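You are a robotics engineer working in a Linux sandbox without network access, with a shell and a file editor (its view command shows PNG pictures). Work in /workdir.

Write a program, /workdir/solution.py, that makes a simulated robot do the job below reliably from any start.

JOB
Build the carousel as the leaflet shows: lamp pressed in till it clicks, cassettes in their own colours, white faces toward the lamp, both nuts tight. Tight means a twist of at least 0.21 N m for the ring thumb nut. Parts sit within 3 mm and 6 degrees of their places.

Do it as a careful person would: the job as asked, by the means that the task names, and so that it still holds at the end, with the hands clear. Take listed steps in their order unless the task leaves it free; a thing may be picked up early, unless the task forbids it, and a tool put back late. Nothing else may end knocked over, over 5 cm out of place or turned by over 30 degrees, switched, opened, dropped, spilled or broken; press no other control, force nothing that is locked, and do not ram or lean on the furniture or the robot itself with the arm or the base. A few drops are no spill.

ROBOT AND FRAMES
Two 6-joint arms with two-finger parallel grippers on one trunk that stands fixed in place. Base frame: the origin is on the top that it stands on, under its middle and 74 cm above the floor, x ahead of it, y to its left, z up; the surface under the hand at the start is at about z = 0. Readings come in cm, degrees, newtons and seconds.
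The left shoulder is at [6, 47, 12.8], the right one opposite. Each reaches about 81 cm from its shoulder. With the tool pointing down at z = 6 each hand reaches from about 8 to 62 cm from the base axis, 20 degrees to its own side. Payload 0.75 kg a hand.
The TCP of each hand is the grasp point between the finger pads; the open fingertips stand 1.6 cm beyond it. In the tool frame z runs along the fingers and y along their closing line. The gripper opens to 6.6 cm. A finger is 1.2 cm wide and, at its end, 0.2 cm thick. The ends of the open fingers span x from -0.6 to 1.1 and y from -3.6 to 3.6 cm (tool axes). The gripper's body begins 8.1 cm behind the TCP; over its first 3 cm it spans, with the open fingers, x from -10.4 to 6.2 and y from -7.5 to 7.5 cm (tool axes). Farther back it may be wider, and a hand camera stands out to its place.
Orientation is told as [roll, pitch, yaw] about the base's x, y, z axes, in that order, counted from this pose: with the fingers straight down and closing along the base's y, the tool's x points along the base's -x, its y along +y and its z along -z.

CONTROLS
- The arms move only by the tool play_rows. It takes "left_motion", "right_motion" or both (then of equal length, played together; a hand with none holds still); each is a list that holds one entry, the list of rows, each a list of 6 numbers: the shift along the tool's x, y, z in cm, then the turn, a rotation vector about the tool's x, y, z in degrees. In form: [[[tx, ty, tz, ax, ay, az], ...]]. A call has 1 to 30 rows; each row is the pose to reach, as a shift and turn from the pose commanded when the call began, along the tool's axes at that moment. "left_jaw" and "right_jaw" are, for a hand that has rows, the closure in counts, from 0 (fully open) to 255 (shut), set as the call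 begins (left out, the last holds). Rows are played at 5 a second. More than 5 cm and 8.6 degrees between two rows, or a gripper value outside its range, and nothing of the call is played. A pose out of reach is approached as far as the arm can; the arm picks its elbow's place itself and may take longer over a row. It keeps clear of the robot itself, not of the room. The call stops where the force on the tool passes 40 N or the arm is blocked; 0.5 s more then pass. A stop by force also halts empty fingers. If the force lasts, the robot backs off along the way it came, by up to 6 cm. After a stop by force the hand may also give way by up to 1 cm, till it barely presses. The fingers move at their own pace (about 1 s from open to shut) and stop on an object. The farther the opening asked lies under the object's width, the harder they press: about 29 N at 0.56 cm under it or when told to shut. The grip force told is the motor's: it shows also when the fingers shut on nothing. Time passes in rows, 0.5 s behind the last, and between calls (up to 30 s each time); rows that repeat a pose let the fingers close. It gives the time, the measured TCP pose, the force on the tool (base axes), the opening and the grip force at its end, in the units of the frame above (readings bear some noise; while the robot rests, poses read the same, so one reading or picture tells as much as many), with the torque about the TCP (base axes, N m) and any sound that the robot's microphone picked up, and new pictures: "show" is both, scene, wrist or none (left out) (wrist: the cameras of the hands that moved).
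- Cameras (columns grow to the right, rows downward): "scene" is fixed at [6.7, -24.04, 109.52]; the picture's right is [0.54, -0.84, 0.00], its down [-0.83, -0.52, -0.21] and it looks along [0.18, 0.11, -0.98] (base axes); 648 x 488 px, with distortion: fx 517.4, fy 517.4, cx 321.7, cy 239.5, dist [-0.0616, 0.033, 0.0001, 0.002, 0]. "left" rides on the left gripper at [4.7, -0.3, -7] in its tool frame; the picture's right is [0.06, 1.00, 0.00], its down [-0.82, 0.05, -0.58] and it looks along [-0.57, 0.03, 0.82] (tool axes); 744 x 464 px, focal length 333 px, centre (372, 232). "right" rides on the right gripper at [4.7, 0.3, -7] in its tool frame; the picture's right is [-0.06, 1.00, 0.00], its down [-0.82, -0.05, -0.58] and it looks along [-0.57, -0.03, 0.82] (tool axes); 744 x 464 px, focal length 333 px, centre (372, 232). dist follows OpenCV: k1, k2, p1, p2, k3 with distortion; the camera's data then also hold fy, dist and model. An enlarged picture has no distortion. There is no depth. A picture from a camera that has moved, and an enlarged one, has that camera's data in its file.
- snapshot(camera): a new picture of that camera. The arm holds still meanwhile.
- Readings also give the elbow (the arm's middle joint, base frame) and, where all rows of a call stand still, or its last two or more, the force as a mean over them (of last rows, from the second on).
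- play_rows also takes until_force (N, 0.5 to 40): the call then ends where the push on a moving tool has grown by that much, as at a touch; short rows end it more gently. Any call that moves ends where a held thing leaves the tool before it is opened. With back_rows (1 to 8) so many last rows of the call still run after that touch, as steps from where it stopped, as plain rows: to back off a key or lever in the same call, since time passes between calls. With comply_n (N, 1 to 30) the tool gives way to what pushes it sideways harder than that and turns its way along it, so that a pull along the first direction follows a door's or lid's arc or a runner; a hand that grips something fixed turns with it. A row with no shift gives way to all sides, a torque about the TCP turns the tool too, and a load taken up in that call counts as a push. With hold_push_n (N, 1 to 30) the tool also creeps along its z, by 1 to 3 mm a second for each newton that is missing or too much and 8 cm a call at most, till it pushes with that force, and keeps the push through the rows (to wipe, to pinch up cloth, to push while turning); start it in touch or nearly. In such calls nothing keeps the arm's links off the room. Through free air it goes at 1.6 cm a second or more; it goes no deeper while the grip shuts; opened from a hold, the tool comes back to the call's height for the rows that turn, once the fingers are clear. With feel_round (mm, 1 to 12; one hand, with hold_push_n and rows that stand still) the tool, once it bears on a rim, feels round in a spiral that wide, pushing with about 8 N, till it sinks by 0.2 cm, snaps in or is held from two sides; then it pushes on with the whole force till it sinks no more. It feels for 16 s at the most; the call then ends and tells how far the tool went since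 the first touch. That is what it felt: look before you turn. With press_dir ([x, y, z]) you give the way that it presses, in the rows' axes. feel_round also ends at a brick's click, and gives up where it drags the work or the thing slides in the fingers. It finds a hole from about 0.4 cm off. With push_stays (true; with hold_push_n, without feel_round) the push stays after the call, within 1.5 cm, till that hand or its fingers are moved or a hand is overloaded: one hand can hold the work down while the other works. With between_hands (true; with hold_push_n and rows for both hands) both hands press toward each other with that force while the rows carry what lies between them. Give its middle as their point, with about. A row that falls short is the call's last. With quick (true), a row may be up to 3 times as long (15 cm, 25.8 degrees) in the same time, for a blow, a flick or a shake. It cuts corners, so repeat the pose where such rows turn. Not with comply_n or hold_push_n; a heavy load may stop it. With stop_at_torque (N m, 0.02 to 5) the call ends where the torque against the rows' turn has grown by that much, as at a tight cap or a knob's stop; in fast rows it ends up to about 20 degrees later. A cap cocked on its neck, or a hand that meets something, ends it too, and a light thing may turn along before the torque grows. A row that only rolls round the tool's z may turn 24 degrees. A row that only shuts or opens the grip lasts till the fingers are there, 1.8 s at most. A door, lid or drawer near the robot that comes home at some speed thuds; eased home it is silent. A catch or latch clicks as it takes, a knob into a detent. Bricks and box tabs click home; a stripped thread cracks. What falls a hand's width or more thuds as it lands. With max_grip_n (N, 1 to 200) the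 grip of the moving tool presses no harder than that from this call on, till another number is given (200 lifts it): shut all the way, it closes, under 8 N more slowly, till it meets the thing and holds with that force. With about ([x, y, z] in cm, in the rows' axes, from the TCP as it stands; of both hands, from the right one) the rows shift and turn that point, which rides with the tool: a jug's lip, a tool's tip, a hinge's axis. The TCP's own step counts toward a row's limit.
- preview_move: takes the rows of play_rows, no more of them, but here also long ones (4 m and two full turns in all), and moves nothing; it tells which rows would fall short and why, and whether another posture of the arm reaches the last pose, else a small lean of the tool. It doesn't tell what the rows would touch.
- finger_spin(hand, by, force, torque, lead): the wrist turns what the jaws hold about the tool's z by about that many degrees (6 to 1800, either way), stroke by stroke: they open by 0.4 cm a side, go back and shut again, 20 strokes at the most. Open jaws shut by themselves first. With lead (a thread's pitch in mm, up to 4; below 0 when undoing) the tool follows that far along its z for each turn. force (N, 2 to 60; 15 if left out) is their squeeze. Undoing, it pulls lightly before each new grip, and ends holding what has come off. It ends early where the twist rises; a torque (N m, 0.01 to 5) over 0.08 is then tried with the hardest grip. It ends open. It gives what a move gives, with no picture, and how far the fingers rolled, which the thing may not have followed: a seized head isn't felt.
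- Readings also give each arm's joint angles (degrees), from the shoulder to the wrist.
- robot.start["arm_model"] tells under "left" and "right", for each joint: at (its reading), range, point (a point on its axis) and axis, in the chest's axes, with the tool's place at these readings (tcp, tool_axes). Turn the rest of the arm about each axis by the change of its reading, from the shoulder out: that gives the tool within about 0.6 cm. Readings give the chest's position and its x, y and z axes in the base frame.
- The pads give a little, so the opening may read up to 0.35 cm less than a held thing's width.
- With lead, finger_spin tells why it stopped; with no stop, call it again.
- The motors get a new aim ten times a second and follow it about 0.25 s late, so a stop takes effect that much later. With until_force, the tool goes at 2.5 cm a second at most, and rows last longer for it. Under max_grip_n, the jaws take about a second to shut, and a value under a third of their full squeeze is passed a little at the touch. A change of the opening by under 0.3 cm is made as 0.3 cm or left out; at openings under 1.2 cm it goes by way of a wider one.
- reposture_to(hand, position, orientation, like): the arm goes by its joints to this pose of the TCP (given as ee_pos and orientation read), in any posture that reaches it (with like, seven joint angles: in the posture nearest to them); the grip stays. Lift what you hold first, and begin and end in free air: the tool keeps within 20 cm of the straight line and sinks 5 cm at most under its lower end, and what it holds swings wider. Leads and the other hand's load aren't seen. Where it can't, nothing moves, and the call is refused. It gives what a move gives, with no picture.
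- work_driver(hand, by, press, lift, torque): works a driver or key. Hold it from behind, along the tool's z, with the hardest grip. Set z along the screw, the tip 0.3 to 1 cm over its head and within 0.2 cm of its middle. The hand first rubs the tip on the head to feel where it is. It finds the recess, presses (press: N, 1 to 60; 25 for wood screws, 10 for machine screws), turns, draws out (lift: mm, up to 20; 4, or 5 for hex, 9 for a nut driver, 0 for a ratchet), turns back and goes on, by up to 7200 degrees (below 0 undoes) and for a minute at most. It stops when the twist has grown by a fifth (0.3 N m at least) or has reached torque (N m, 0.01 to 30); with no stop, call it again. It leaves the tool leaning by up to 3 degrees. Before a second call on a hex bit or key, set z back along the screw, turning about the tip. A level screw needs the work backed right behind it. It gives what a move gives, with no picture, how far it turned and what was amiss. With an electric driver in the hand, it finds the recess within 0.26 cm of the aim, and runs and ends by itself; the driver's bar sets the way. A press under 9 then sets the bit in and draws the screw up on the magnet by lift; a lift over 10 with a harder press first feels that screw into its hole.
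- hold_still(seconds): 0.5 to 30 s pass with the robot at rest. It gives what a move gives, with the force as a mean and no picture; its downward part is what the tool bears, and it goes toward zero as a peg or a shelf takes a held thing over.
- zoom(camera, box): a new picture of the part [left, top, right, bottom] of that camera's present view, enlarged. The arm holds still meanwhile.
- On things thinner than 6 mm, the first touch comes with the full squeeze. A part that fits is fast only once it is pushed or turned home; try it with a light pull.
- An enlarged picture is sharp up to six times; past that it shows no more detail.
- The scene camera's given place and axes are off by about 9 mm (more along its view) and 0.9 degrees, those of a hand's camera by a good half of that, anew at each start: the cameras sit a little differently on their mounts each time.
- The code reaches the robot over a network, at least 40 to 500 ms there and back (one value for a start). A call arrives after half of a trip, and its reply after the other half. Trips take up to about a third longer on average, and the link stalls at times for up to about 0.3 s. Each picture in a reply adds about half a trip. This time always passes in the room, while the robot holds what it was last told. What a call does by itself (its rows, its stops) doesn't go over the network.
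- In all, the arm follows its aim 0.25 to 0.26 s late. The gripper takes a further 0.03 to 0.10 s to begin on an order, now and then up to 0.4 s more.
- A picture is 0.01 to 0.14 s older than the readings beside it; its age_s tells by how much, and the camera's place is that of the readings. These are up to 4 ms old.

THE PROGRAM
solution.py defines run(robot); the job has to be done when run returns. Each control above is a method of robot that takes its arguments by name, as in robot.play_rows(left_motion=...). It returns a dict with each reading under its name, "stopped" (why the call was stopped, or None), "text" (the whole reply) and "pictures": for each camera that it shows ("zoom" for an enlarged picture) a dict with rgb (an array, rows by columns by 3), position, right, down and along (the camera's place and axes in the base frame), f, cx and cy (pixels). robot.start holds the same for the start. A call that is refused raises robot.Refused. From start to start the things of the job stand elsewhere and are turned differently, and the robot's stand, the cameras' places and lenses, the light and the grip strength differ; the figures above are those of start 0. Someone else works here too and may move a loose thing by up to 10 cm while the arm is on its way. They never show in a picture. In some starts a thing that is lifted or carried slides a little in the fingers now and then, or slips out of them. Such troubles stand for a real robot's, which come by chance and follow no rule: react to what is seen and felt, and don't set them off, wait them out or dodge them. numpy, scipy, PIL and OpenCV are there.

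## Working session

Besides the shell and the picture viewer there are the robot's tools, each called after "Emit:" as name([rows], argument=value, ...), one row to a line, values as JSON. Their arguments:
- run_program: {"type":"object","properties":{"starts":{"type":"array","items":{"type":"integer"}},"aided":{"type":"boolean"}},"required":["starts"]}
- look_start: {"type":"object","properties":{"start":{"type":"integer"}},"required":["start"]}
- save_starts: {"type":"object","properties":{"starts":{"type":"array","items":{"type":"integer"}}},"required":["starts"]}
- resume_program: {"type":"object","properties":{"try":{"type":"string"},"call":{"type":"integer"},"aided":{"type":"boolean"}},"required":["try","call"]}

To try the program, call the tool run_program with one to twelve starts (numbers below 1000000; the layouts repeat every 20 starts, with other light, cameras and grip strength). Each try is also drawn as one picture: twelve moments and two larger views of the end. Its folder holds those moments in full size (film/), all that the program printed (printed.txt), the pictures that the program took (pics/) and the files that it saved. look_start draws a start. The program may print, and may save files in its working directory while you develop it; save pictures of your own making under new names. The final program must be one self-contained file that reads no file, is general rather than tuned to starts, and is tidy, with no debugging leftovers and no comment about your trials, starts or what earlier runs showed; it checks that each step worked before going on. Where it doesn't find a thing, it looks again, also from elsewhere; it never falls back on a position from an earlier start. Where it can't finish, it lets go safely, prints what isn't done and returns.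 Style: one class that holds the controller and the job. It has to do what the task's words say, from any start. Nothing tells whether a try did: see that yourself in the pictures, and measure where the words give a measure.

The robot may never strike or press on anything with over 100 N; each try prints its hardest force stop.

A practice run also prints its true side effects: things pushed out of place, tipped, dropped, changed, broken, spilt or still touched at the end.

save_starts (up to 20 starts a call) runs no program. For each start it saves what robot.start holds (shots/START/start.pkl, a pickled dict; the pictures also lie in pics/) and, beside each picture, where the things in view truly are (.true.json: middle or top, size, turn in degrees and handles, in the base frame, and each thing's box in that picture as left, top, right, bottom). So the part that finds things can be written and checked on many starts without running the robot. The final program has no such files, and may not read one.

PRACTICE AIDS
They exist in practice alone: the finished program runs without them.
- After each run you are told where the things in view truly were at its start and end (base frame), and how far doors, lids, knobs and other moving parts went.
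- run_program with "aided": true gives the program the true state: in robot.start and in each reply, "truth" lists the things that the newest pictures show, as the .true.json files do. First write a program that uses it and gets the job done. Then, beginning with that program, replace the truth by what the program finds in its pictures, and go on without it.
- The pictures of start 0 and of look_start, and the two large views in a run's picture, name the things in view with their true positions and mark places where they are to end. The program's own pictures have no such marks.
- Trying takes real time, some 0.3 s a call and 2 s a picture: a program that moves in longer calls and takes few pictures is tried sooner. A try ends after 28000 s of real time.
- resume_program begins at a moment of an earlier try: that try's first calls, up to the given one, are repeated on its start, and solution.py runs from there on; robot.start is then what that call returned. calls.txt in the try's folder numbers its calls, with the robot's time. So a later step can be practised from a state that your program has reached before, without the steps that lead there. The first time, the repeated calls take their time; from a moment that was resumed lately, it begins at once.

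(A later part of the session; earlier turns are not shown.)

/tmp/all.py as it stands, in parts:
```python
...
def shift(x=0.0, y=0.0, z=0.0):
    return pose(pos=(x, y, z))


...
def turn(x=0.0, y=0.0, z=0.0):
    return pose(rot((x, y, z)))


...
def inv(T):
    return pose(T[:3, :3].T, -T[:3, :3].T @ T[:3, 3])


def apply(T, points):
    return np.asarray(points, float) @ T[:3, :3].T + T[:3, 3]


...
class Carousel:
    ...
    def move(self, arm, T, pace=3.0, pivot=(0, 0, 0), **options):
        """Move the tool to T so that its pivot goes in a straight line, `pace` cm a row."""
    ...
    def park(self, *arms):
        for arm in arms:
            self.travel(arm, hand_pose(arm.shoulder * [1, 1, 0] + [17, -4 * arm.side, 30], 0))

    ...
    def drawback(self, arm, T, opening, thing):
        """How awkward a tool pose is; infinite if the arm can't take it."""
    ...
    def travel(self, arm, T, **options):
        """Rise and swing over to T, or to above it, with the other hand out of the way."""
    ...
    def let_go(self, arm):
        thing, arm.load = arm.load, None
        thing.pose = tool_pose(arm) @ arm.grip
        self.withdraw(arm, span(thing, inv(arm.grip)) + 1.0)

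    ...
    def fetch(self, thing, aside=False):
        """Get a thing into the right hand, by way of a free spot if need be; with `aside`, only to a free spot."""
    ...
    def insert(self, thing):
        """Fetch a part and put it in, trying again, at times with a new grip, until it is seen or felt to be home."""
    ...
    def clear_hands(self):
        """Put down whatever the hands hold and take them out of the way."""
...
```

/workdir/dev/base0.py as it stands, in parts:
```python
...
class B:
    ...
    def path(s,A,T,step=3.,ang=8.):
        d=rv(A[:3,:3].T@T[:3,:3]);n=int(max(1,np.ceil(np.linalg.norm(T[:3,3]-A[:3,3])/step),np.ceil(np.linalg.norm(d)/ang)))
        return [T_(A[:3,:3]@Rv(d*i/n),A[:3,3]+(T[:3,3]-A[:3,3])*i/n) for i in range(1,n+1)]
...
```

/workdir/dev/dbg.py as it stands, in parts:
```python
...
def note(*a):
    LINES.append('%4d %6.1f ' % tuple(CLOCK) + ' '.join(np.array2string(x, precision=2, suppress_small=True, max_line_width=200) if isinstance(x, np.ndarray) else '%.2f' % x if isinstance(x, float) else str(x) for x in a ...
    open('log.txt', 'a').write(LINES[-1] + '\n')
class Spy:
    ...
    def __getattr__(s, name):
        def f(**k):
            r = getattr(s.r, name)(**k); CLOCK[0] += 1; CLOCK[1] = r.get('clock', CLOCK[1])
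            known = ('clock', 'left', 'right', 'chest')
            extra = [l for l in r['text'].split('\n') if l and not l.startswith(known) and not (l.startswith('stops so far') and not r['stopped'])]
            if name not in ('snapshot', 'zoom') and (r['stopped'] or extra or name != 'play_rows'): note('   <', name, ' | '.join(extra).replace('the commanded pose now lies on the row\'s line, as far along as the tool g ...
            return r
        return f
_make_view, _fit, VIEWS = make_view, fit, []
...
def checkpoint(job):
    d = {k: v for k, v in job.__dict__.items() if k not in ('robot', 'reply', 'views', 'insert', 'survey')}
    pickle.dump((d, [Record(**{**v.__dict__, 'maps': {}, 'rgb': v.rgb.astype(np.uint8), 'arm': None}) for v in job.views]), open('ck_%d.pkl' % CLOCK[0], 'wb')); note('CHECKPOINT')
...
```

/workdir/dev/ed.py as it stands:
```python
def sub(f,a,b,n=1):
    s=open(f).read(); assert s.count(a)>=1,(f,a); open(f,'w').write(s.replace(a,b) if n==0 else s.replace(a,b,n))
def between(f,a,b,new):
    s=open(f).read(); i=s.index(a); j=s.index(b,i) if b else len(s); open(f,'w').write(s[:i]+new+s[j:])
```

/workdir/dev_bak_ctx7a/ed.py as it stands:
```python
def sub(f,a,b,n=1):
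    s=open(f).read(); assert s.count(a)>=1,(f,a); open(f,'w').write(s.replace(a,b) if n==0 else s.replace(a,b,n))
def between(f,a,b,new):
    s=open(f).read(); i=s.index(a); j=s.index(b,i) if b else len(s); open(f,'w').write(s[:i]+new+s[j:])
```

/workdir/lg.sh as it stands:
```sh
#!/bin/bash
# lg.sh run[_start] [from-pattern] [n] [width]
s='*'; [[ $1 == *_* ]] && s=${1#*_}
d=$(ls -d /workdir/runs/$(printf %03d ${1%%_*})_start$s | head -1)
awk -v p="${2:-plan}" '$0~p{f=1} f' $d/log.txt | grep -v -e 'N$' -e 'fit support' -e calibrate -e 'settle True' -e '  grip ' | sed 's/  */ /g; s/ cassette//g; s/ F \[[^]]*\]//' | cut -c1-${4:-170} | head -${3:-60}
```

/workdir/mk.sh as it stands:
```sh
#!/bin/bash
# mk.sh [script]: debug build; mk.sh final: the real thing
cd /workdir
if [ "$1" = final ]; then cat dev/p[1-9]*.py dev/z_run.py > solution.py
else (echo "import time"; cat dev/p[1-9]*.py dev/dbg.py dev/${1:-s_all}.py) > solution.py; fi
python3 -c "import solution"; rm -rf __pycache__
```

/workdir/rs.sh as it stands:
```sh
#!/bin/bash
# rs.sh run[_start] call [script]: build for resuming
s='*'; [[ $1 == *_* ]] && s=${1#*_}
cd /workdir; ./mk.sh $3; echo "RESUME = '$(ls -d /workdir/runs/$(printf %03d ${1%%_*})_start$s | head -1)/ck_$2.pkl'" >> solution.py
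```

Emit:
run_program(starts=[45,46,47,48,49,50,51])

```text
start 45: the program ran to its end; ended at 1140 s after 712 calls; force stops 0; side effects: none; picture: runs/043_start45/film.png
truly, at the start (base frame, cm): carousel base middle [27.6, -21.6, 7.2], turned -83.0 degrees; red strip cassette middle [36.4, 1.5, 5.5], turned -35.0 degrees; orange strip cassette middle [44.8, -51.0, 5.5], turned -90.0 degrees; yellow strip cassette middle [38.6, -4.6, 5.5], turned -103.0 degrees; green strip cassette middle [44.8, -39.0, 5.5], turned -90.0 degrees; teal strip cassette middle [44.8, -57.0, 5.5], turned -90.0 degrees; blue strip cassette middle [28.9, 7.6, 5.5], turned -86.0 degrees; purple strip cassette middle [44.8, -45.0, 5.5], turned -90.0 degrees; brown strip cassette middle [24.8, 17.2, 5.5], turned -157.0 degrees; filter sleeve middle [42.3, 11.4, 6.1], turned -88.0 degrees; carousel top ring middle [31.3, -59.4, 2.2], turned -161.0 degrees; arc lamp middle [42.7, 0.4, 5.7], turned -88.0 degrees; ring thumb nut middle [33.7, 13.3, 1.4], turned 49.0 degrees; ring thumb nut middle [23.9, 6.8, 1.4], turned -121.0 degrees; lamp tray middle [34.0, 6.1, 1.1], turned -88.0 degrees; light carousel leaflet middle [62.8, -17.2, 13.3], turned -89.0 degrees
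truly, at the end (base frame, cm): carousel base middle [27.6, -21.6, 7.2], turned -83.0 degrees; red strip cassette middle [22.4, -16.1, 7.0], turned 43.0 degrees; orange strip cassette middle [20.2, -20.2, 7.0], turned 79.0 degrees; yellow strip cassette middle [20.8, -24.9, 7.0], turned 115.0 degrees; green strip cassette middle [24.0, -28.3, 7.0], turned 151.0 degrees; teal strip cassette middle [32.8, -27.2, 7.0], turned -137.0 degrees; blue strip cassette middle [35.1, -23.1, 7.0], turned -101.0 degrees; purple strip cassette middle [34.5, -18.4, 7.0], turned -65.0 degrees; brown strip cassette middle [31.2, -15.0, 7.0], turned -29.0 degrees; filter sleeve middle [27.7, -21.7, 7.6], turned -140.0 degrees; carousel top ring middle [27.5, -21.6, 13.4], turned -83.0 degrees; arc lamp middle [27.6, -21.6, 7.2], turned -80.0 degrees; ring thumb nut middle [26.7, -14.1, 13.8], turned -71.0 degrees; ring thumb nut middle [28.6, -29.2, 13.8], turned -153.0 degrees; ring tray middle [35.0, -48.0, 1.1], turned -90.0 degrees; teal test t-shirt middle [50.0, 35.6, 2.8], its own corners (two of the hem, then the upper outer ends) [[56.3, 33.8, 0.2], [53.4, 42.5, 0.2], [50.4, 45.2, 0.1], [54.4, 27.4, 0.1]], the middle of its top edge [40.0, 37.7, 0.2], 20% lying open
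The carousel is built.

start 46: the program ran to its end; ended at 1122 s after 709 calls; force stops 0; side effects: none; picture: runs/043_start46/film.png
truly, at the start (base frame, cm): carousel base middle [32.0, -21.6, 7.2], turned -86.0 degrees; red strip cassette middle [33.1, 15.3, 5.5], turned 72.0 degrees; orange strip cassette middle [44.8, -51.0, 5.5], turned -90.0 degrees; yellow strip cassette middle [28.2, 9.7, 5.5], turned -123.0 degrees; green strip cassette middle [47.2, -40.8, 5.5], turned -112.0 degrees; teal strip cassette middle [44.8, -57.0, 5.5], turned -90.0 degrees; blue strip cassette middle [36.6, -2.0, 5.5], turned -78.0 degrees; purple strip cassette middle [49.2, -33.8, 5.0], turned 160.0 degrees; brown strip cassette middle [33.5, 1.9, 5.5], turned 170.0 degrees; filter sleeve middle [43.8, 13.1, 6.1], turned 173.0 degrees; carousel top ring middle [33.4, -60.7, 2.3], turned 3.0 degrees; arc lamp middle [40.9, -1.4, 5.7], turned -90.0 degrees; ring thumb nut middle [35.3, 6.4, 1.4], turned 110.0 degrees; ring thumb nut middle [24.9, 4.0, 1.4], turned -12.0 degrees; lamp tray middle [32.4, 4.6, 1.1], turned -90.0 degrees; light carousel leaflet middle [62.0, -21.0, 13.3], turned -90.0 degrees
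truly, at the end (base frame, cm): carousel base middle [32.0, -21.6, 7.2], turned -86.0 degrees; red strip cassette middle [27.1, -15.8, 7.0], turned 40.0 degrees; orange strip cassette middle [24.6, -19.8, 7.0], turned 76.0 degrees; yellow strip cassette middle [25.0, -24.4, 7.0], turned 112.0 degrees; green strip cassette middle [27.9, -28.0, 7.0], turned 148.0 degrees; teal strip cassette middle [36.9, -27.4, 7.0], turned -140.0 degrees; blue strip cassette middle [39.4, -23.5, 7.0], turned -104.0 degrees; purple strip cassette middle [39.1, -18.8, 7.0], turned -68.0 degrees; brown strip cassette middle [36.1, -15.2, 7.0], turned -33.0 degrees; filter sleeve middle [32.1, -21.6, 7.6], turned 119.0 degrees; carousel top ring middle [32.0, -21.6, 13.4], turned 94.0 degrees; arc lamp middle [32.0, -21.6, 7.2], turned -74.0 degrees; ring thumb nut middle [31.5, -14.0, 13.8], turned 75.0 degrees; ring thumb nut middle [32.5, -29.2, 13.8], turned -71.0 degrees; ring tray middle [35.0, -48.0, 1.1], turned -90.0 degrees; teal test t-shirt middle [50.0, 35.6, 2.8], its own corners (two of the hem, then the upper outer ends) [[56.3, 33.8, 0.2], [53.4, 42.5, 0.2], [50.4, 45.2, 0.1], [54.4, 27.4, 0.1]], the middle of its top edge [40.0, 37.7, 0.2], 20% lying open
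The carousel is built.

start 47: the program ran to its end; ended at 1000 s after 694 calls; force stops 0; side effects: none; picture: runs/043_start47/film.png
truly, at the start (base frame, cm): carousel base middle [22.3, -20.5, 7.2], turned -10.0 degrees; red strip cassette middle [36.8, -2.6, 5.5], turned 95.0 degrees; orange strip cassette middle [44.8, -51.0, 5.5], turned -90.0 degrees; yellow strip cassette middle [28.9, 16.4, 5.5], turned 173.0 degrees; green strip cassette middle [44.8, -39.0, 5.5], turned -90.0 degrees; teal strip cassette middle [44.8, -57.0, 5.5], turned -90.0 degrees; blue strip cassette middle [38.7, 15.9, 5.5], turned 141.0 degrees; purple strip cassette middle [44.8, -45.0, 5.5], turned -90.0 degrees; brown strip cassette middle [23.7, 16.4, 5.5], turned -85.0 degrees; filter sleeve middle [39.8, 6.6, 6.1], turned -163.0 degrees; carousel top ring middle [33.5, -44.8, 2.2], turned 87.0 degrees; arc lamp middle [43.5, 0.0, 5.7], turned -90.0 degrees; ring thumb nut middle [29.9, -2.5, 1.4], turned -172.0 degrees; ring thumb nut middle [22.8, 6.2, 1.4], turned -13.0 degrees; lamp tray middle [35.0, 6.0, 1.1], turned -90.0 degrees; light carousel leaflet middle [61.2, -18.6, 13.3], turned -90.0 degrees
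truly, at the end (base frame, cm): carousel base middle [22.4, -20.6, 7.2], turned -10.0 degrees; red strip cassette middle [15.5, -24.0, 7.0], turned 115.0 degrees; orange strip cassette middle [18.8, -27.3, 7.0], turned 151.0 degrees; yellow strip cassette middle [23.4, -28.2, 7.0], turned -172.0 degrees; green strip cassette middle [27.6, -26.1, 7.0], turned -136.0 degrees; teal strip cassette middle [29.2, -17.3, 7.0], turned -65.0 degrees; blue strip cassette middle [26.0, -14.0, 7.0], turned -28.0 degrees; purple strip cassette middle [21.3, -13.0, 7.0], turned 8.0 degrees; brown strip cassette middle [17.2, -15.1, 7.0], turned 43.0 degrees; filter sleeve middle [22.3, -20.6, 7.6], turned 155.0 degrees; carousel top ring middle [22.3, -20.6, 13.4], turned 170.0 degrees; arc lamp middle [22.4, -20.6, 7.2], turned -70.0 degrees; ring thumb nut middle [29.8, -22.0, 13.8], turned -153.0 degrees; ring thumb nut middle [14.9, -19.3, 13.8], turned -8.0 degrees; ring tray middle [35.0, -48.0, 1.1], turned -90.0 degrees; teal test t-shirt middle [50.0, 35.6, 2.8], its own corners (two of the hem, then the upper outer ends) [[56.3, 33.8, 0.2], [53.4, 42.5, 0.2], [50.4, 45.2, 0.1], [54.4, 27.4, 0.1]], the middle of its top edge [40.0, 37.7, 0.2], 20% lying open
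The carousel is built.

start 48: the program ran to its end; ended at 1018 s after 695 calls; force stops 0; side effects: none; picture: runs/043_start48/film.png
truly, at the start (base frame, cm): carousel base middle [31.8, -21.1, 7.2], turned -92.0 degrees; red strip cassette middle [24.5, 15.6, 5.5], turned 64.0 degrees; orange strip cassette middle [44.8, -51.0, 5.5], turned -90.0 degrees; yellow strip cassette middle [34.9, 16.7, 5.5], turned -47.0 degrees; green strip cassette middle [44.8, -39.0, 5.5], turned -90.0 degrees; teal strip cassette middle [44.8, -57.0, 5.5], turned -90.0 degrees; blue strip cassette middle [39.2, -3.0, 5.5], turned 179.0 degrees; purple strip cassette middle [44.8, -45.0, 5.5], turned -90.0 degrees; brown strip cassette middle [27.7, -4.4, 5.5], turned 42.0 degrees; filter sleeve middle [23.7, 7.5, 6.1], turned 79.0 degrees; carousel top ring middle [32.3, -56.5, 2.5], turned -91.0 degrees; arc lamp middle [43.5, 0.0, 5.7], turned -90.0 degrees; ring thumb nut middle [39.1, 1.0, 1.4], turned -73.0 degrees; ring thumb nut middle [36.3, 9.5, 1.4], turned -104.0 degrees; lamp tray middle [35.0, 6.0, 1.1], turned -90.0 degrees; teal test t-shirt middle [50.0, 35.6, 2.8], its own corners (two of the hem, then the upper outer ends) [[56.3, 33.8, 0.2], [53.4, 42.5, 0.2], [50.4, 45.2, 0.1], [54.4, 27.4, 0.1]], the middle of its top edge [40.0, 37.7, 0.2], 20% lying open
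truly, at the end (base frame, cm): carousel base middle [31.8, -21.1, 7.2], turned -92.0 degrees; red strip cassette middle [27.4, -14.9, 7.0], turned 35.0 degrees; orange strip cassette middle [24.6, -18.5, 7.0], turned 70.0 degrees; yellow strip cassette middle [24.4, -23.3, 7.0], turned 107.0 degrees; green strip cassette middle [27.1, -27.2, 7.0], turned 142.0 degrees; teal strip cassette middle [36.0, -27.4, 7.0], turned -146.0 degrees; blue strip cassette middle [39.0, -23.6, 7.0], turned -110.0 degrees; purple strip cassette middle [39.1, -19.0, 7.0], turned -74.0 degrees; brown strip cassette middle [36.5, -15.1, 7.0], turned -38.0 degrees; filter sleeve middle [31.7, -21.1, 7.6], turned 47.0 degrees; carousel top ring middle [31.7, -21.2, 13.4], turned -92.0 degrees; arc lamp middle [31.8, -21.1, 7.2], turned -92.0 degrees; ring thumb nut middle [32.0, -13.5, 13.8], turned -150.0 degrees; ring thumb nut middle [31.6, -28.7, 13.8], turned 168.0 degrees; ring tray middle [35.0, -48.0, 1.1], turned -90.0 degrees; teal test t-shirt middle [50.0, 35.6, 2.8], its own corners (two of the hem, then the upper outer ends) [[56.3, 33.8, 0.2], [53.4, 42.5, 0.2], [50.4, 45.2, 0.1], [54.4, 27.4, 0.1]], the middle of its top edge [40.0, 37.7, 0.2], 20% lying open
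The carousel is built.

start 49: the program ran to its end; ended at 1099 s after 700 calls; force stops 0; side effects: none; picture: runs/043_start49/film.png
truly, at the start (base frame, cm): carousel base middle [30.4, -21.2, 7.2], turned -91.0 degrees; red strip cassette middle [47.8, 12.4, 5.5], turned -68.0 degrees; orange strip cassette middle [47.4, -58.2, 5.5], turned 87.0 degrees; yellow strip cassette middle [36.4, 15.6, 5.5], turned -33.0 degrees; green strip cassette middle [47.8, -45.7, 5.5], turned 81.0 degrees; teal strip cassette middle [47.4, -50.4, 5.5], turned -110.0 degrees; blue strip cassette middle [31.1, 17.2, 5.5], turned -107.0 degrees; purple strip cassette middle [47.4, -41.9, 5.5], turned -176.0 degrees; brown strip cassette middle [37.3, 6.7, 5.5], turned 65.0 degrees; filter sleeve middle [42.3, 16.1, 6.1], turned 18.0 degrees; carousel top ring middle [32.0, -43.9, 2.4], turned -80.0 degrees; arc lamp middle [44.4, 0.5, 5.7], turned -90.0 degrees; ring thumb nut middle [25.7, -0.9, 1.4], turned 33.0 degrees; ring thumb nut middle [26.5, 6.1, 1.4], turned 111.0 degrees; lamp tray middle [35.9, 6.5, 1.1], turned -90.0 degrees; teal test t-shirt middle [50.0, 35.6, 2.8], its own corners (two of the hem, then the upper outer ends) [[56.3, 33.8, 0.2], [53.4, 42.5, 0.2], [50.4, 45.2, 0.1], [54.4, 27.4, 0.1]], the middle of its top edge [40.0, 37.7, 0.2], 20% lying open
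truly, at the end (base frame, cm): carousel base middle [30.4, -21.3, 7.2], turned -91.0 degrees; red strip cassette middle [25.9, -15.1, 7.0], turned 35.0 degrees; orange strip cassette middle [23.2, -18.8, 7.0], turned 71.0 degrees; yellow strip cassette middle [23.1, -23.4, 7.0], turned 107.0 degrees; green strip cassette middle [25.8, -27.3, 7.0], turned 143.0 degrees; teal strip cassette middle [34.8, -27.5, 7.0], turned -144.0 degrees; blue strip cassette middle [37.6, -23.7, 7.0], turned -109.0 degrees; purple strip cassette middle [37.6, -19.0, 7.0], turned -72.0 degrees; brown strip cassette middle [35.0, -15.2, 7.0], turned -37.0 degrees; filter sleeve middle [30.4, -21.2, 7.6], turned -29.0 degrees; carousel top ring middle [30.3, -21.4, 13.4], turned -91.0 degrees; arc lamp middle [30.4, -21.3, 7.2], turned -90.0 degrees; ring thumb nut middle [30.2, -28.9, 13.8], turned -18.0 degrees; ring thumb nut middle [30.5, -13.7, 13.8], turned 57.0 degrees; ring tray middle [35.0, -48.0, 1.1], turned -90.0 degrees; teal test t-shirt middle [50.0, 35.6, 2.8], its own corners (two of the hem, then the upper outer ends) [[56.3, 33.8, 0.2], [53.4, 42.5, 0.2], [50.4, 45.2, 0.1], [54.4, 27.4, 0.1]], the middle of its top edge [40.0, 37.7, 0.2], 20% lying open
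The carousel is built.

start 50: the program ran to its end; ended at 1108 s after 711 calls; force stops 0; side effects: none; picture: runs/043_start50/film.png
truly, at the start (base frame, cm): carousel base middle [29.6, -20.5, 7.2], turned -99.0 degrees; red strip cassette middle [37.7, 0.6, 5.5], turned -60.0 degrees; orange strip cassette middle [44.8, -51.0, 5.5], turned -90.0 degrees; yellow strip cassette middle [47.0, 16.4, 5.5], turned -97.0 degrees; green strip cassette middle [44.8, -39.0, 5.5], turned -90.0 degrees; teal strip cassette middle [44.8, -57.0, 5.5], turned -90.0 degrees; blue strip cassette middle [25.7, -2.3, 5.5], turned -171.0 degrees; purple strip cassette middle [44.8, -45.0, 5.5], turned -90.0 degrees; brown strip cassette middle [29.5, 4.9, 5.5], turned 30.0 degrees; filter sleeve middle [38.4, 8.4, 6.1], turned -138.0 degrees; carousel top ring middle [30.9, -51.8, 2.3], turned -62.0 degrees; arc lamp middle [43.9, 0.0, 5.7], turned -92.0 degrees; ring thumb nut middle [26.3, 9.8, 1.4], turned 73.0 degrees; ring thumb nut middle [26.0, 16.2, 1.4], turned 71.0 degrees; lamp tray middle [35.5, 6.2, 1.1], turned -92.0 degrees; light carousel leaflet middle [62.1, -18.6, 13.3], turned -88.0 degrees
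truly, at the end (base frame, cm): carousel base middle [29.6, -20.5, 7.2], turned -99.0 degrees; red strip cassette middle [26.2, -13.8, 7.0], turned 27.0 degrees; orange strip cassette middle [22.8, -17.2, 7.0], turned 64.0 degrees; yellow strip cassette middle [22.2, -21.8, 7.0], turned 99.0 degrees; green strip cassette middle [24.3, -25.9, 7.0], turned 135.0 degrees; teal strip cassette middle [33.1, -27.4, 7.0], turned -153.0 degrees; blue strip cassette middle [36.4, -24.0, 7.0], turned -116.0 degrees; purple strip cassette middle [37.2, -19.4, 7.0], turned -81.0 degrees; brown strip cassette middle [35.0, -15.2, 7.0], turned -45.0 degrees; filter sleeve middle [29.7, -20.5, 7.6], turned 169.0 degrees; carousel top ring middle [29.7, -20.5, 13.4], turned -99.0 degrees; arc lamp middle [29.6, -20.5, 7.2], turned -85.0 degrees; ring thumb nut middle [28.5, -28.1, 13.8], turned -12.0 degrees; ring thumb nut middle [30.8, -13.0, 13.8], turned 1.0 degrees; ring tray middle [35.0, -48.0, 1.1], turned -90.0 degrees; teal test t-shirt middle [50.0, 35.6, 2.8], its own corners (two of the hem, then the upper outer ends) [[56.3, 33.8, 0.2], [53.4, 42.5, 0.2], [50.4, 45.2, 0.1], [54.4, 27.4, 0.1]], the middle of its top edge [40.0, 37.7, 0.2], 20% lying open
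The carousel is built.

start 51: the program ran to its end; ended at 1129 s after 768 calls; force stops 0; side effects: none; picture: runs/043_start51/film.png
truly, at the start (base frame, cm): carousel base middle [27.4, -21.0, 7.2], turned 94.0 degrees; red strip cassette middle [36.7, 4.5, 5.5], turned 112.0 degrees; orange strip cassette middle [44.8, -51.0, 5.5], turned -90.0 degrees; yellow strip cassette middle [29.6, 15.3, 5.5], turned 82.0 degrees; green strip cassette middle [47.7, -40.6, 5.5], turned -93.0 degrees; teal strip cassette middle [46.2, -59.7, 5.5], turned 6.0 degrees; blue strip cassette middle [24.1, 8.8, 5.5], turned -111.0 degrees; purple strip cassette middle [44.8, -45.0, 5.5], turned -90.0 degrees; brown strip cassette middle [26.1, 18.1, 5.5], turned 114.0 degrees; filter sleeve middle [36.7, 16.6, 6.1], turned -174.0 degrees; carousel top ring middle [32.3, -46.3, 2.5], turned -100.0 degrees; arc lamp middle [40.9, 1.0, 5.7], turned -96.0 degrees; ring thumb nut middle [23.5, 13.9, 1.4], turned -96.0 degrees; ring thumb nut middle [37.8, 9.9, 1.4], turned -150.0 degrees; lamp tray middle [33.1, 7.8, 1.1], turned -96.0 degrees; teal test t-shirt middle [50.0, 35.6, 2.8], its own corners (two of the hem, then the upper outer ends) [[56.3, 33.8, 0.2], [53.4, 42.5, 0.2], [50.4, 45.2, 0.1], [54.4, 27.4, 0.1]], the middle of its top edge [40.0, 37.7, 0.2], 20% lying open
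truly, at the end (base frame, cm): carousel base middle [27.4, -21.1, 7.2], turned 95.0 degrees; red strip cassette middle [32.4, -26.8, 7.0], turned -139.0 degrees; orange strip cassette middle [34.9, -22.7, 7.0], turned -103.0 degrees; yellow strip cassette middle [34.4, -18.0, 7.0], turned -67.0 degrees; green strip cassette middle [31.4, -14.5, 7.0], turned -31.0 degrees; teal strip cassette middle [22.4, -15.4, 7.0], turned 41.0 degrees; blue strip cassette middle [20.0, -19.4, 7.0], turned 77.0 degrees; purple strip cassette middle [20.4, -24.0, 7.0], turned 113.0 degrees; brown strip cassette middle [23.4, -27.6, 7.0], turned 149.0 degrees; filter sleeve middle [27.4, -21.0, 7.6], turned 142.0 degrees; carousel top ring middle [27.4, -21.0, 13.4], turned -85.0 degrees; arc lamp middle [27.4, -21.1, 7.2], turned -106.0 degrees; ring thumb nut middle [26.8, -13.5, 13.8], turned -157.0 degrees; ring thumb nut middle [28.1, -28.6, 13.8], turned 117.0 degrees; ring tray middle [35.0, -48.0, 1.1], turned -90.0 degrees; teal test t-shirt middle [50.0, 35.6, 2.8], its own corners (two of the hem, then the upper outer ends) [[56.3, 33.8, 0.2], [53.4, 42.5, 0.2], [50.4, 45.2, 0.1], [54.4, 27.4, 0.1]], the middle of its top edge [40.0, 37.7, 0.2], 20% lying open
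The carousel is built.
```

```bash
cd /workdir; python3 an.py 43 7 | grep -v 'locate .* nut False'; grep -h 'torque' runs/043_start45/log.txt | sed 's/  */ /g' | cut -c1-220 | head -8; grep -c 'crack' runs/04*/log.txt | grep -v ':0'
```

```text
== 043_start45  712 1140.3 real 817.69 MB 329 1
   508 fit see_base v94 base 0.44 [0.0 -0.0 0.1 0.1 -0.0 -0.0]
== 043_start46  709 1121.8 real 804.52 MB 332 1
   81 fit inspect v25 brown 0.35 [2.0 1.4 -0.2 7.3 -10.8 -2.7]
== 043_start47  694 1000.1 real 747.84 MB 328 6
   588 fit take v109 second nut 0.10 [-0.1 0.0 0.1 0.0 0.0 6.5]
   588 take right second nut False
   591 fit inspect v110 second nut 0.00 [-0.3 0.0 -0.0 0.0 -0.0 -0.7]
   591 fit inspect v110 second nut 0.00 [-0.0 -0.3 0.4 1.7 -3.3 9.3]
   591 inspect second nut False
   609 search second nut None
== 043_start48  695 1017.6 real 739.72 MB 329 0
== 043_start49  700 1098.5 real 801.86 MB 334 1
== 043_start50  711 1108.1 real 775.27 MB 335 0
== 043_start51  768 1129.4 real 789.88 MB 334 1
   132 fit see_load v30 brown 0.84 [0.3 -0.2 -0.7 -1.3 -2.2 -0.1]
 594 939.6 < play_rows stopped in row 30 (right hand): the torque grew by the amount asked; the commanded pose is now the measured one
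 708 1132.0 < play_rows stopped in row 25 (right hand): the torque grew by the amount asked; the commanded pose is now the measured one
```

```bash
cd /workdir && python3 - <<'E'
import sys;sys.path.insert(0,'dev')
from ed import *
sub('dev/dbg.py',"            return r\n        return f","            if r['stopped'] and 'stop_at_torque' in k: note('   TWIST', k['stop_at_torque'], r['right_torque'], r['right_ft_force'])\n            return r\n        return f")
E
cat > dev/s_lie.py <<'E'
def script(job):
    arm, th = job.right, job.sleeve
    job.fetch(th)
    opts = []
    for yaw in range(0, 360, 15):
        P = shift(13, -9, 0) @ turn(x=-33) @ turn(z=yaw)
        P = shift(z=0.15 - apply(P, th.shape.points)[:, 2].min()) @ P
        T = P @ inv(arm.grip)
        opts.append((job.drawback(arm, T, 6, th) + 50 * abs(T[2, 1]), T))
    T = min(opts, key=lambda o: o[0])[1]
    job.travel(arm, T); job.move(arm, shift(z=2) @ T); job.move(arm, T, 0.5); job.let_go(arm)
    th.pose = None
    job.park(arm); checkpoint(job)
    job.insert(th)
    job.clear_hands()
E
./rs.sh 41_42 360 s_lie
```

```text
(no output)
```

Emit:
resume_program(try="runs/041_start42", call=360)

```text
start 42: the program ran to its end; ended at 516 s after 15 calls; force stops 0; side effects: lf filter is still touched; picture: runs/044_start42/film.png
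truly, at the start (base frame, cm): carousel base middle [26.1, -25.5, 7.2], turned -10.0 degrees; red strip cassette middle [22.3, 5.8, 5.5], turned 73.0 degrees; orange strip cassette middle [44.8, -56.0, 5.5], turned -90.0 degrees; yellow strip cassette middle [36.9, 7.2, 5.5], turned -165.0 degrees; green strip cassette middle [44.8, -44.0, 5.5], turned -90.0 degrees; teal strip cassette middle [44.8, -62.0, 5.5], turned -90.0 degrees; blue strip cassette middle [35.6, -7.6, 5.5], turned -105.0 degrees; purple strip cassette middle [47.3, -49.6, 5.5], turned -81.0 degrees; brown strip cassette middle [29.1, 3.1, 5.5], turned 42.0 degrees; filter sleeve middle [22.5, -0.6, 6.1], turned -8.0 degrees; carousel top ring middle [29.8, -55.6, 2.4], turned 12.0 degrees; arc lamp middle [42.8, -4.6, 5.7], turned -90.0 degrees; ring thumb nut middle [27.2, 8.8, 1.4], turned -15.0 degrees; ring thumb nut middle [27.6, -8.1, 1.4], turned 174.0 degrees; lamp tray middle [34.3, 1.3, 1.1], turned -90.0 degrees; teal test t-shirt middle [50.0, 30.6, 2.8], its own corners (two of the hem, then the upper outer ends) [[56.3, 28.8, 0.2], [53.4, 37.5, 0.2], [50.4, 40.2, 0.1], [54.4, 22.4, 0.1]], the middle of its top edge [40.0, 32.7, 0.2], 20% lying open
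truly, at the end (base frame, cm): carousel base middle [26.1, -25.5, 7.2], turned -10.0 degrees; red strip cassette middle [19.2, -28.9, 7.0], turned 116.0 degrees; orange strip cassette middle [22.5, -32.2, 7.0], turned 152.0 degrees; yellow strip cassette middle [27.2, -33.1, 7.0], turned -172.0 degrees; green strip cassette middle [31.3, -31.0, 7.0], turned -136.0 degrees; teal strip cassette middle [32.9, -22.2, 7.0], turned -64.0 degrees; blue strip cassette middle [29.7, -18.8, 7.0], turned -28.0 degrees; purple strip cassette middle [25.1, -18.1, 7.0], turned 8.0 degrees; brown strip cassette middle [20.8, -20.0, 7.0], turned 44.0 degrees; filter sleeve middle [12.7, -4.4, 22.2], turned 21.0 degrees; carousel top ring middle [29.8, -55.6, 2.4], turned 12.0 degrees; arc lamp middle [26.1, -25.5, 7.2], turned -84.0 degrees; ring thumb nut middle [27.2, 8.8, 1.4], turned -15.0 degrees; ring thumb nut middle [27.6, -8.1, 1.4], turned 174.0 degrees; lamp tray middle [34.3, 1.3, 1.1], turned -90.0 degrees; teal test t-shirt middle [50.0, 30.6, 2.8], its own corners (two of the hem, then the upper outer ends) [[56.3, 28.8, 0.2], [53.4, 37.5, 0.2], [50.4, 40.2, 0.1], [54.4, 22.4, 0.1]], the middle of its top edge [40.0, 32.7, 0.2], 20% lying open
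RuntimeError: the right arm can't reach [13. -3. 13.]
```

```bash
cd /workdir && sed -i 's/shift(13, -9, 0) @ turn(x=-33)/shift(13, 2, 0) @ turn(x=33)/' dev/s_lie.py && ./rs.sh 41_42 360 s_lie
```

```text
(no output)
```

Emit:
resume_program(try="runs/041_start42", call=360)

```text
start 42: the program ran to its end; ended at 632 s after 94 calls; force stops 0; side effects: none; picture: runs/045_start42/film.png
truly, at the start (base frame, cm): carousel base middle [26.1, -25.5, 7.2], turned -10.0 degrees; red strip cassette middle [22.3, 5.8, 5.5], turned 73.0 degrees; orange strip cassette middle [44.8, -56.0, 5.5], turned -90.0 degrees; yellow strip cassette middle [36.9, 7.2, 5.5], turned -165.0 degrees; green strip cassette middle [44.8, -44.0, 5.5], turned -90.0 degrees; teal strip cassette middle [44.8, -62.0, 5.5], turned -90.0 degrees; blue strip cassette middle [35.6, -7.6, 5.5], turned -105.0 degrees; purple strip cassette middle [47.3, -49.6, 5.5], turned -81.0 degrees; brown strip cassette middle [29.1, 3.1, 5.5], turned 42.0 degrees; filter sleeve middle [22.5, -0.6, 6.1], turned -8.0 degrees; carousel top ring middle [29.8, -55.6, 2.4], turned 12.0 degrees; arc lamp middle [42.8, -4.6, 5.7], turned -90.0 degrees; ring thumb nut middle [27.2, 8.8, 1.4], turned -15.0 degrees; ring thumb nut middle [27.6, -8.1, 1.4], turned 174.0 degrees; lamp tray middle [34.3, 1.3, 1.1], turned -90.0 degrees; teal test t-shirt middle [50.0, 30.6, 2.8], its own corners (two of the hem, then the upper outer ends) [[56.3, 28.8, 0.2], [53.4, 37.5, 0.2], [50.4, 40.2, 0.1], [54.4, 22.4, 0.1]], the middle of its top edge [40.0, 32.7, 0.2], 20% lying open
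truly, at the end (base frame, cm): carousel base middle [26.1, -25.5, 7.2], turned -10.0 degrees; red strip cassette middle [19.2, -28.9, 7.0], turned 116.0 degrees; orange strip cassette middle [22.5, -32.2, 7.0], turned 152.0 degrees; yellow strip cassette middle [27.2, -33.1, 7.0], turned -172.0 degrees; green strip cassette middle [31.3, -31.0, 7.0], turned -136.0 degrees; teal strip cassette middle [32.9, -22.2, 7.0], turned -64.0 degrees; blue strip cassette middle [29.7, -18.8, 7.0], turned -28.0 degrees; purple strip cassette middle [25.1, -18.1, 7.0], turned 8.0 degrees; brown strip cassette middle [20.8, -20.0, 7.0], turned 44.0 degrees; filter sleeve middle [26.1, -25.5, 7.6], turned -83.0 degrees; carousel top ring middle [29.8, -55.6, 2.4], turned 12.0 degrees; arc lamp middle [26.1, -25.5, 7.2], turned -84.0 degrees; ring thumb nut middle [27.2, 8.8, 1.4], turned -15.0 degrees; ring thumb nut middle [27.6, -8.1, 1.4], turned 174.0 degrees; ring tray middle [35.0, -53.0, 1.1], turned -90.0 degrees; teal test t-shirt middle [50.0, 30.6, 2.8], its own corners (two of the hem, then the upper outer ends) [[56.3, 28.8, 0.2], [53.4, 37.5, 0.2], [50.4, 40.2, 0.1], [54.4, 22.4, 0.1]], the middle of its top edge [40.0, 32.7, 0.2], 20% lying open
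```

```bash
cd /workdir; ./lg.sh 45_42 CHECKPOINT 40 130; rm -f v/a.jpg; ls runs/045_start42/film | head -14 | tr '\n' ' '
```

```text
 382 528.6 CHECKPOINT
 399 550.9 locate filter sleeve True [ 15.11 -10.04 1.97] 174.99 88.45 TUMBLED
 399 550.9 search filter sleeve None
 401 559.4 fit inspect v9 filter sleeve 0.80 [ 0.08 -0.05 0.06 -0.08 3.24 0.17]
 401 559.4 inspect filter sleeve left
 401 559.4 plan filter sleeve left False 11.19 grasp [-0.82 0.1 10.4 ] tilt 56.10
 404 563.2 fit take v10 filter sleeve 0.71 [ 0.01 -0.05 0.21 -1.8 2.25 0.56]
 409 569.1 descend left 0.00
 412 573.0 take left filter sleeve True
 412 573.0 resting_place [24.8 1.6 0. ] 0.00
 416 581.1 fit see_load v11 filter sleeve 0.81 [-0.23 0.06 -0.14 0.59 0.92 -0.13]
 416 581.1 load True [-8.12 -0.08 6.35] [-155.09 9.39 -82.95] 4.51
 419 584.3 settle False [-0.01 0.17 -0.03 0.26 0.18 0.04]
 420 585.5 < play_rows stopped in row 3 (left hand): FORCE; 
 422 588.7 set_down left None
 427 599.5 fit inspect v12 filter sleeve 0.80 [-0.04 -0.07 0.03 -0.32 0.08 -0.06]
 427 599.5 inspect filter sleeve right
 427 599.5 plan filter sleeve right True 0.06 grasp [ 0. 0. 11.] tilt 0.00
 430 602.1 fit take v13 filter sleeve 0.77 [ 0.07 0.03 -0.13 0.08 0.01 0.01]
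 435 607.9 descend right 0.00
 438 611.9 take right filter sleeve True
 441 615.8 fit see_load v14 filter sleeve 0.71 [ 0.02 0.05 -0.02 0.09 -0.17 -0.01]
 441 615.8 load True [-0.07 0.03 10.97] [-46.36 173.66 -0.12] 4.41
 441 615.8 fit see_base v14 base 0.78 [-0.05 0.09 0.03 0.01 0.04 0.21]
 444 619.3 fit see_base v15 base 0.73 [ 0.03 -0.02 0. -0.01 0.12 -0.18]
 444 619.3 fit bring_over v15 filter sleeve 0.62 [ 0. -0.01 0.01 -0.02 -0.01 -0. ]
 447 622.7 bring_over filter sleeve True
 448 624.3 descend right 0.00
 448 624.3 lower filter sleeve True
 451 626.7 fit see_base v16 base 0.60 [-0.03 -0. -0.01 0.07 0.1 0.03]
 451 626.7 fit in_place v16 filter sleeve 0.66 [-0.03 0.08 -0.12 0.02 -0.02 -0.01]
 451 626.7 in_place filter sleeve True
 451 626.7 drop_in filter sleeve True
 451 626.7 insert filter sleeve None
 454 632.3 real 63.65 MB 197
00_498s.png 01_528s.png 02_528s.png 03_531s.png 04_531s.png 05_559s.png 06_559s.png 07_590s.png 08_590s.png 09_622s.png 10_622s.png 11_632s.png 
```

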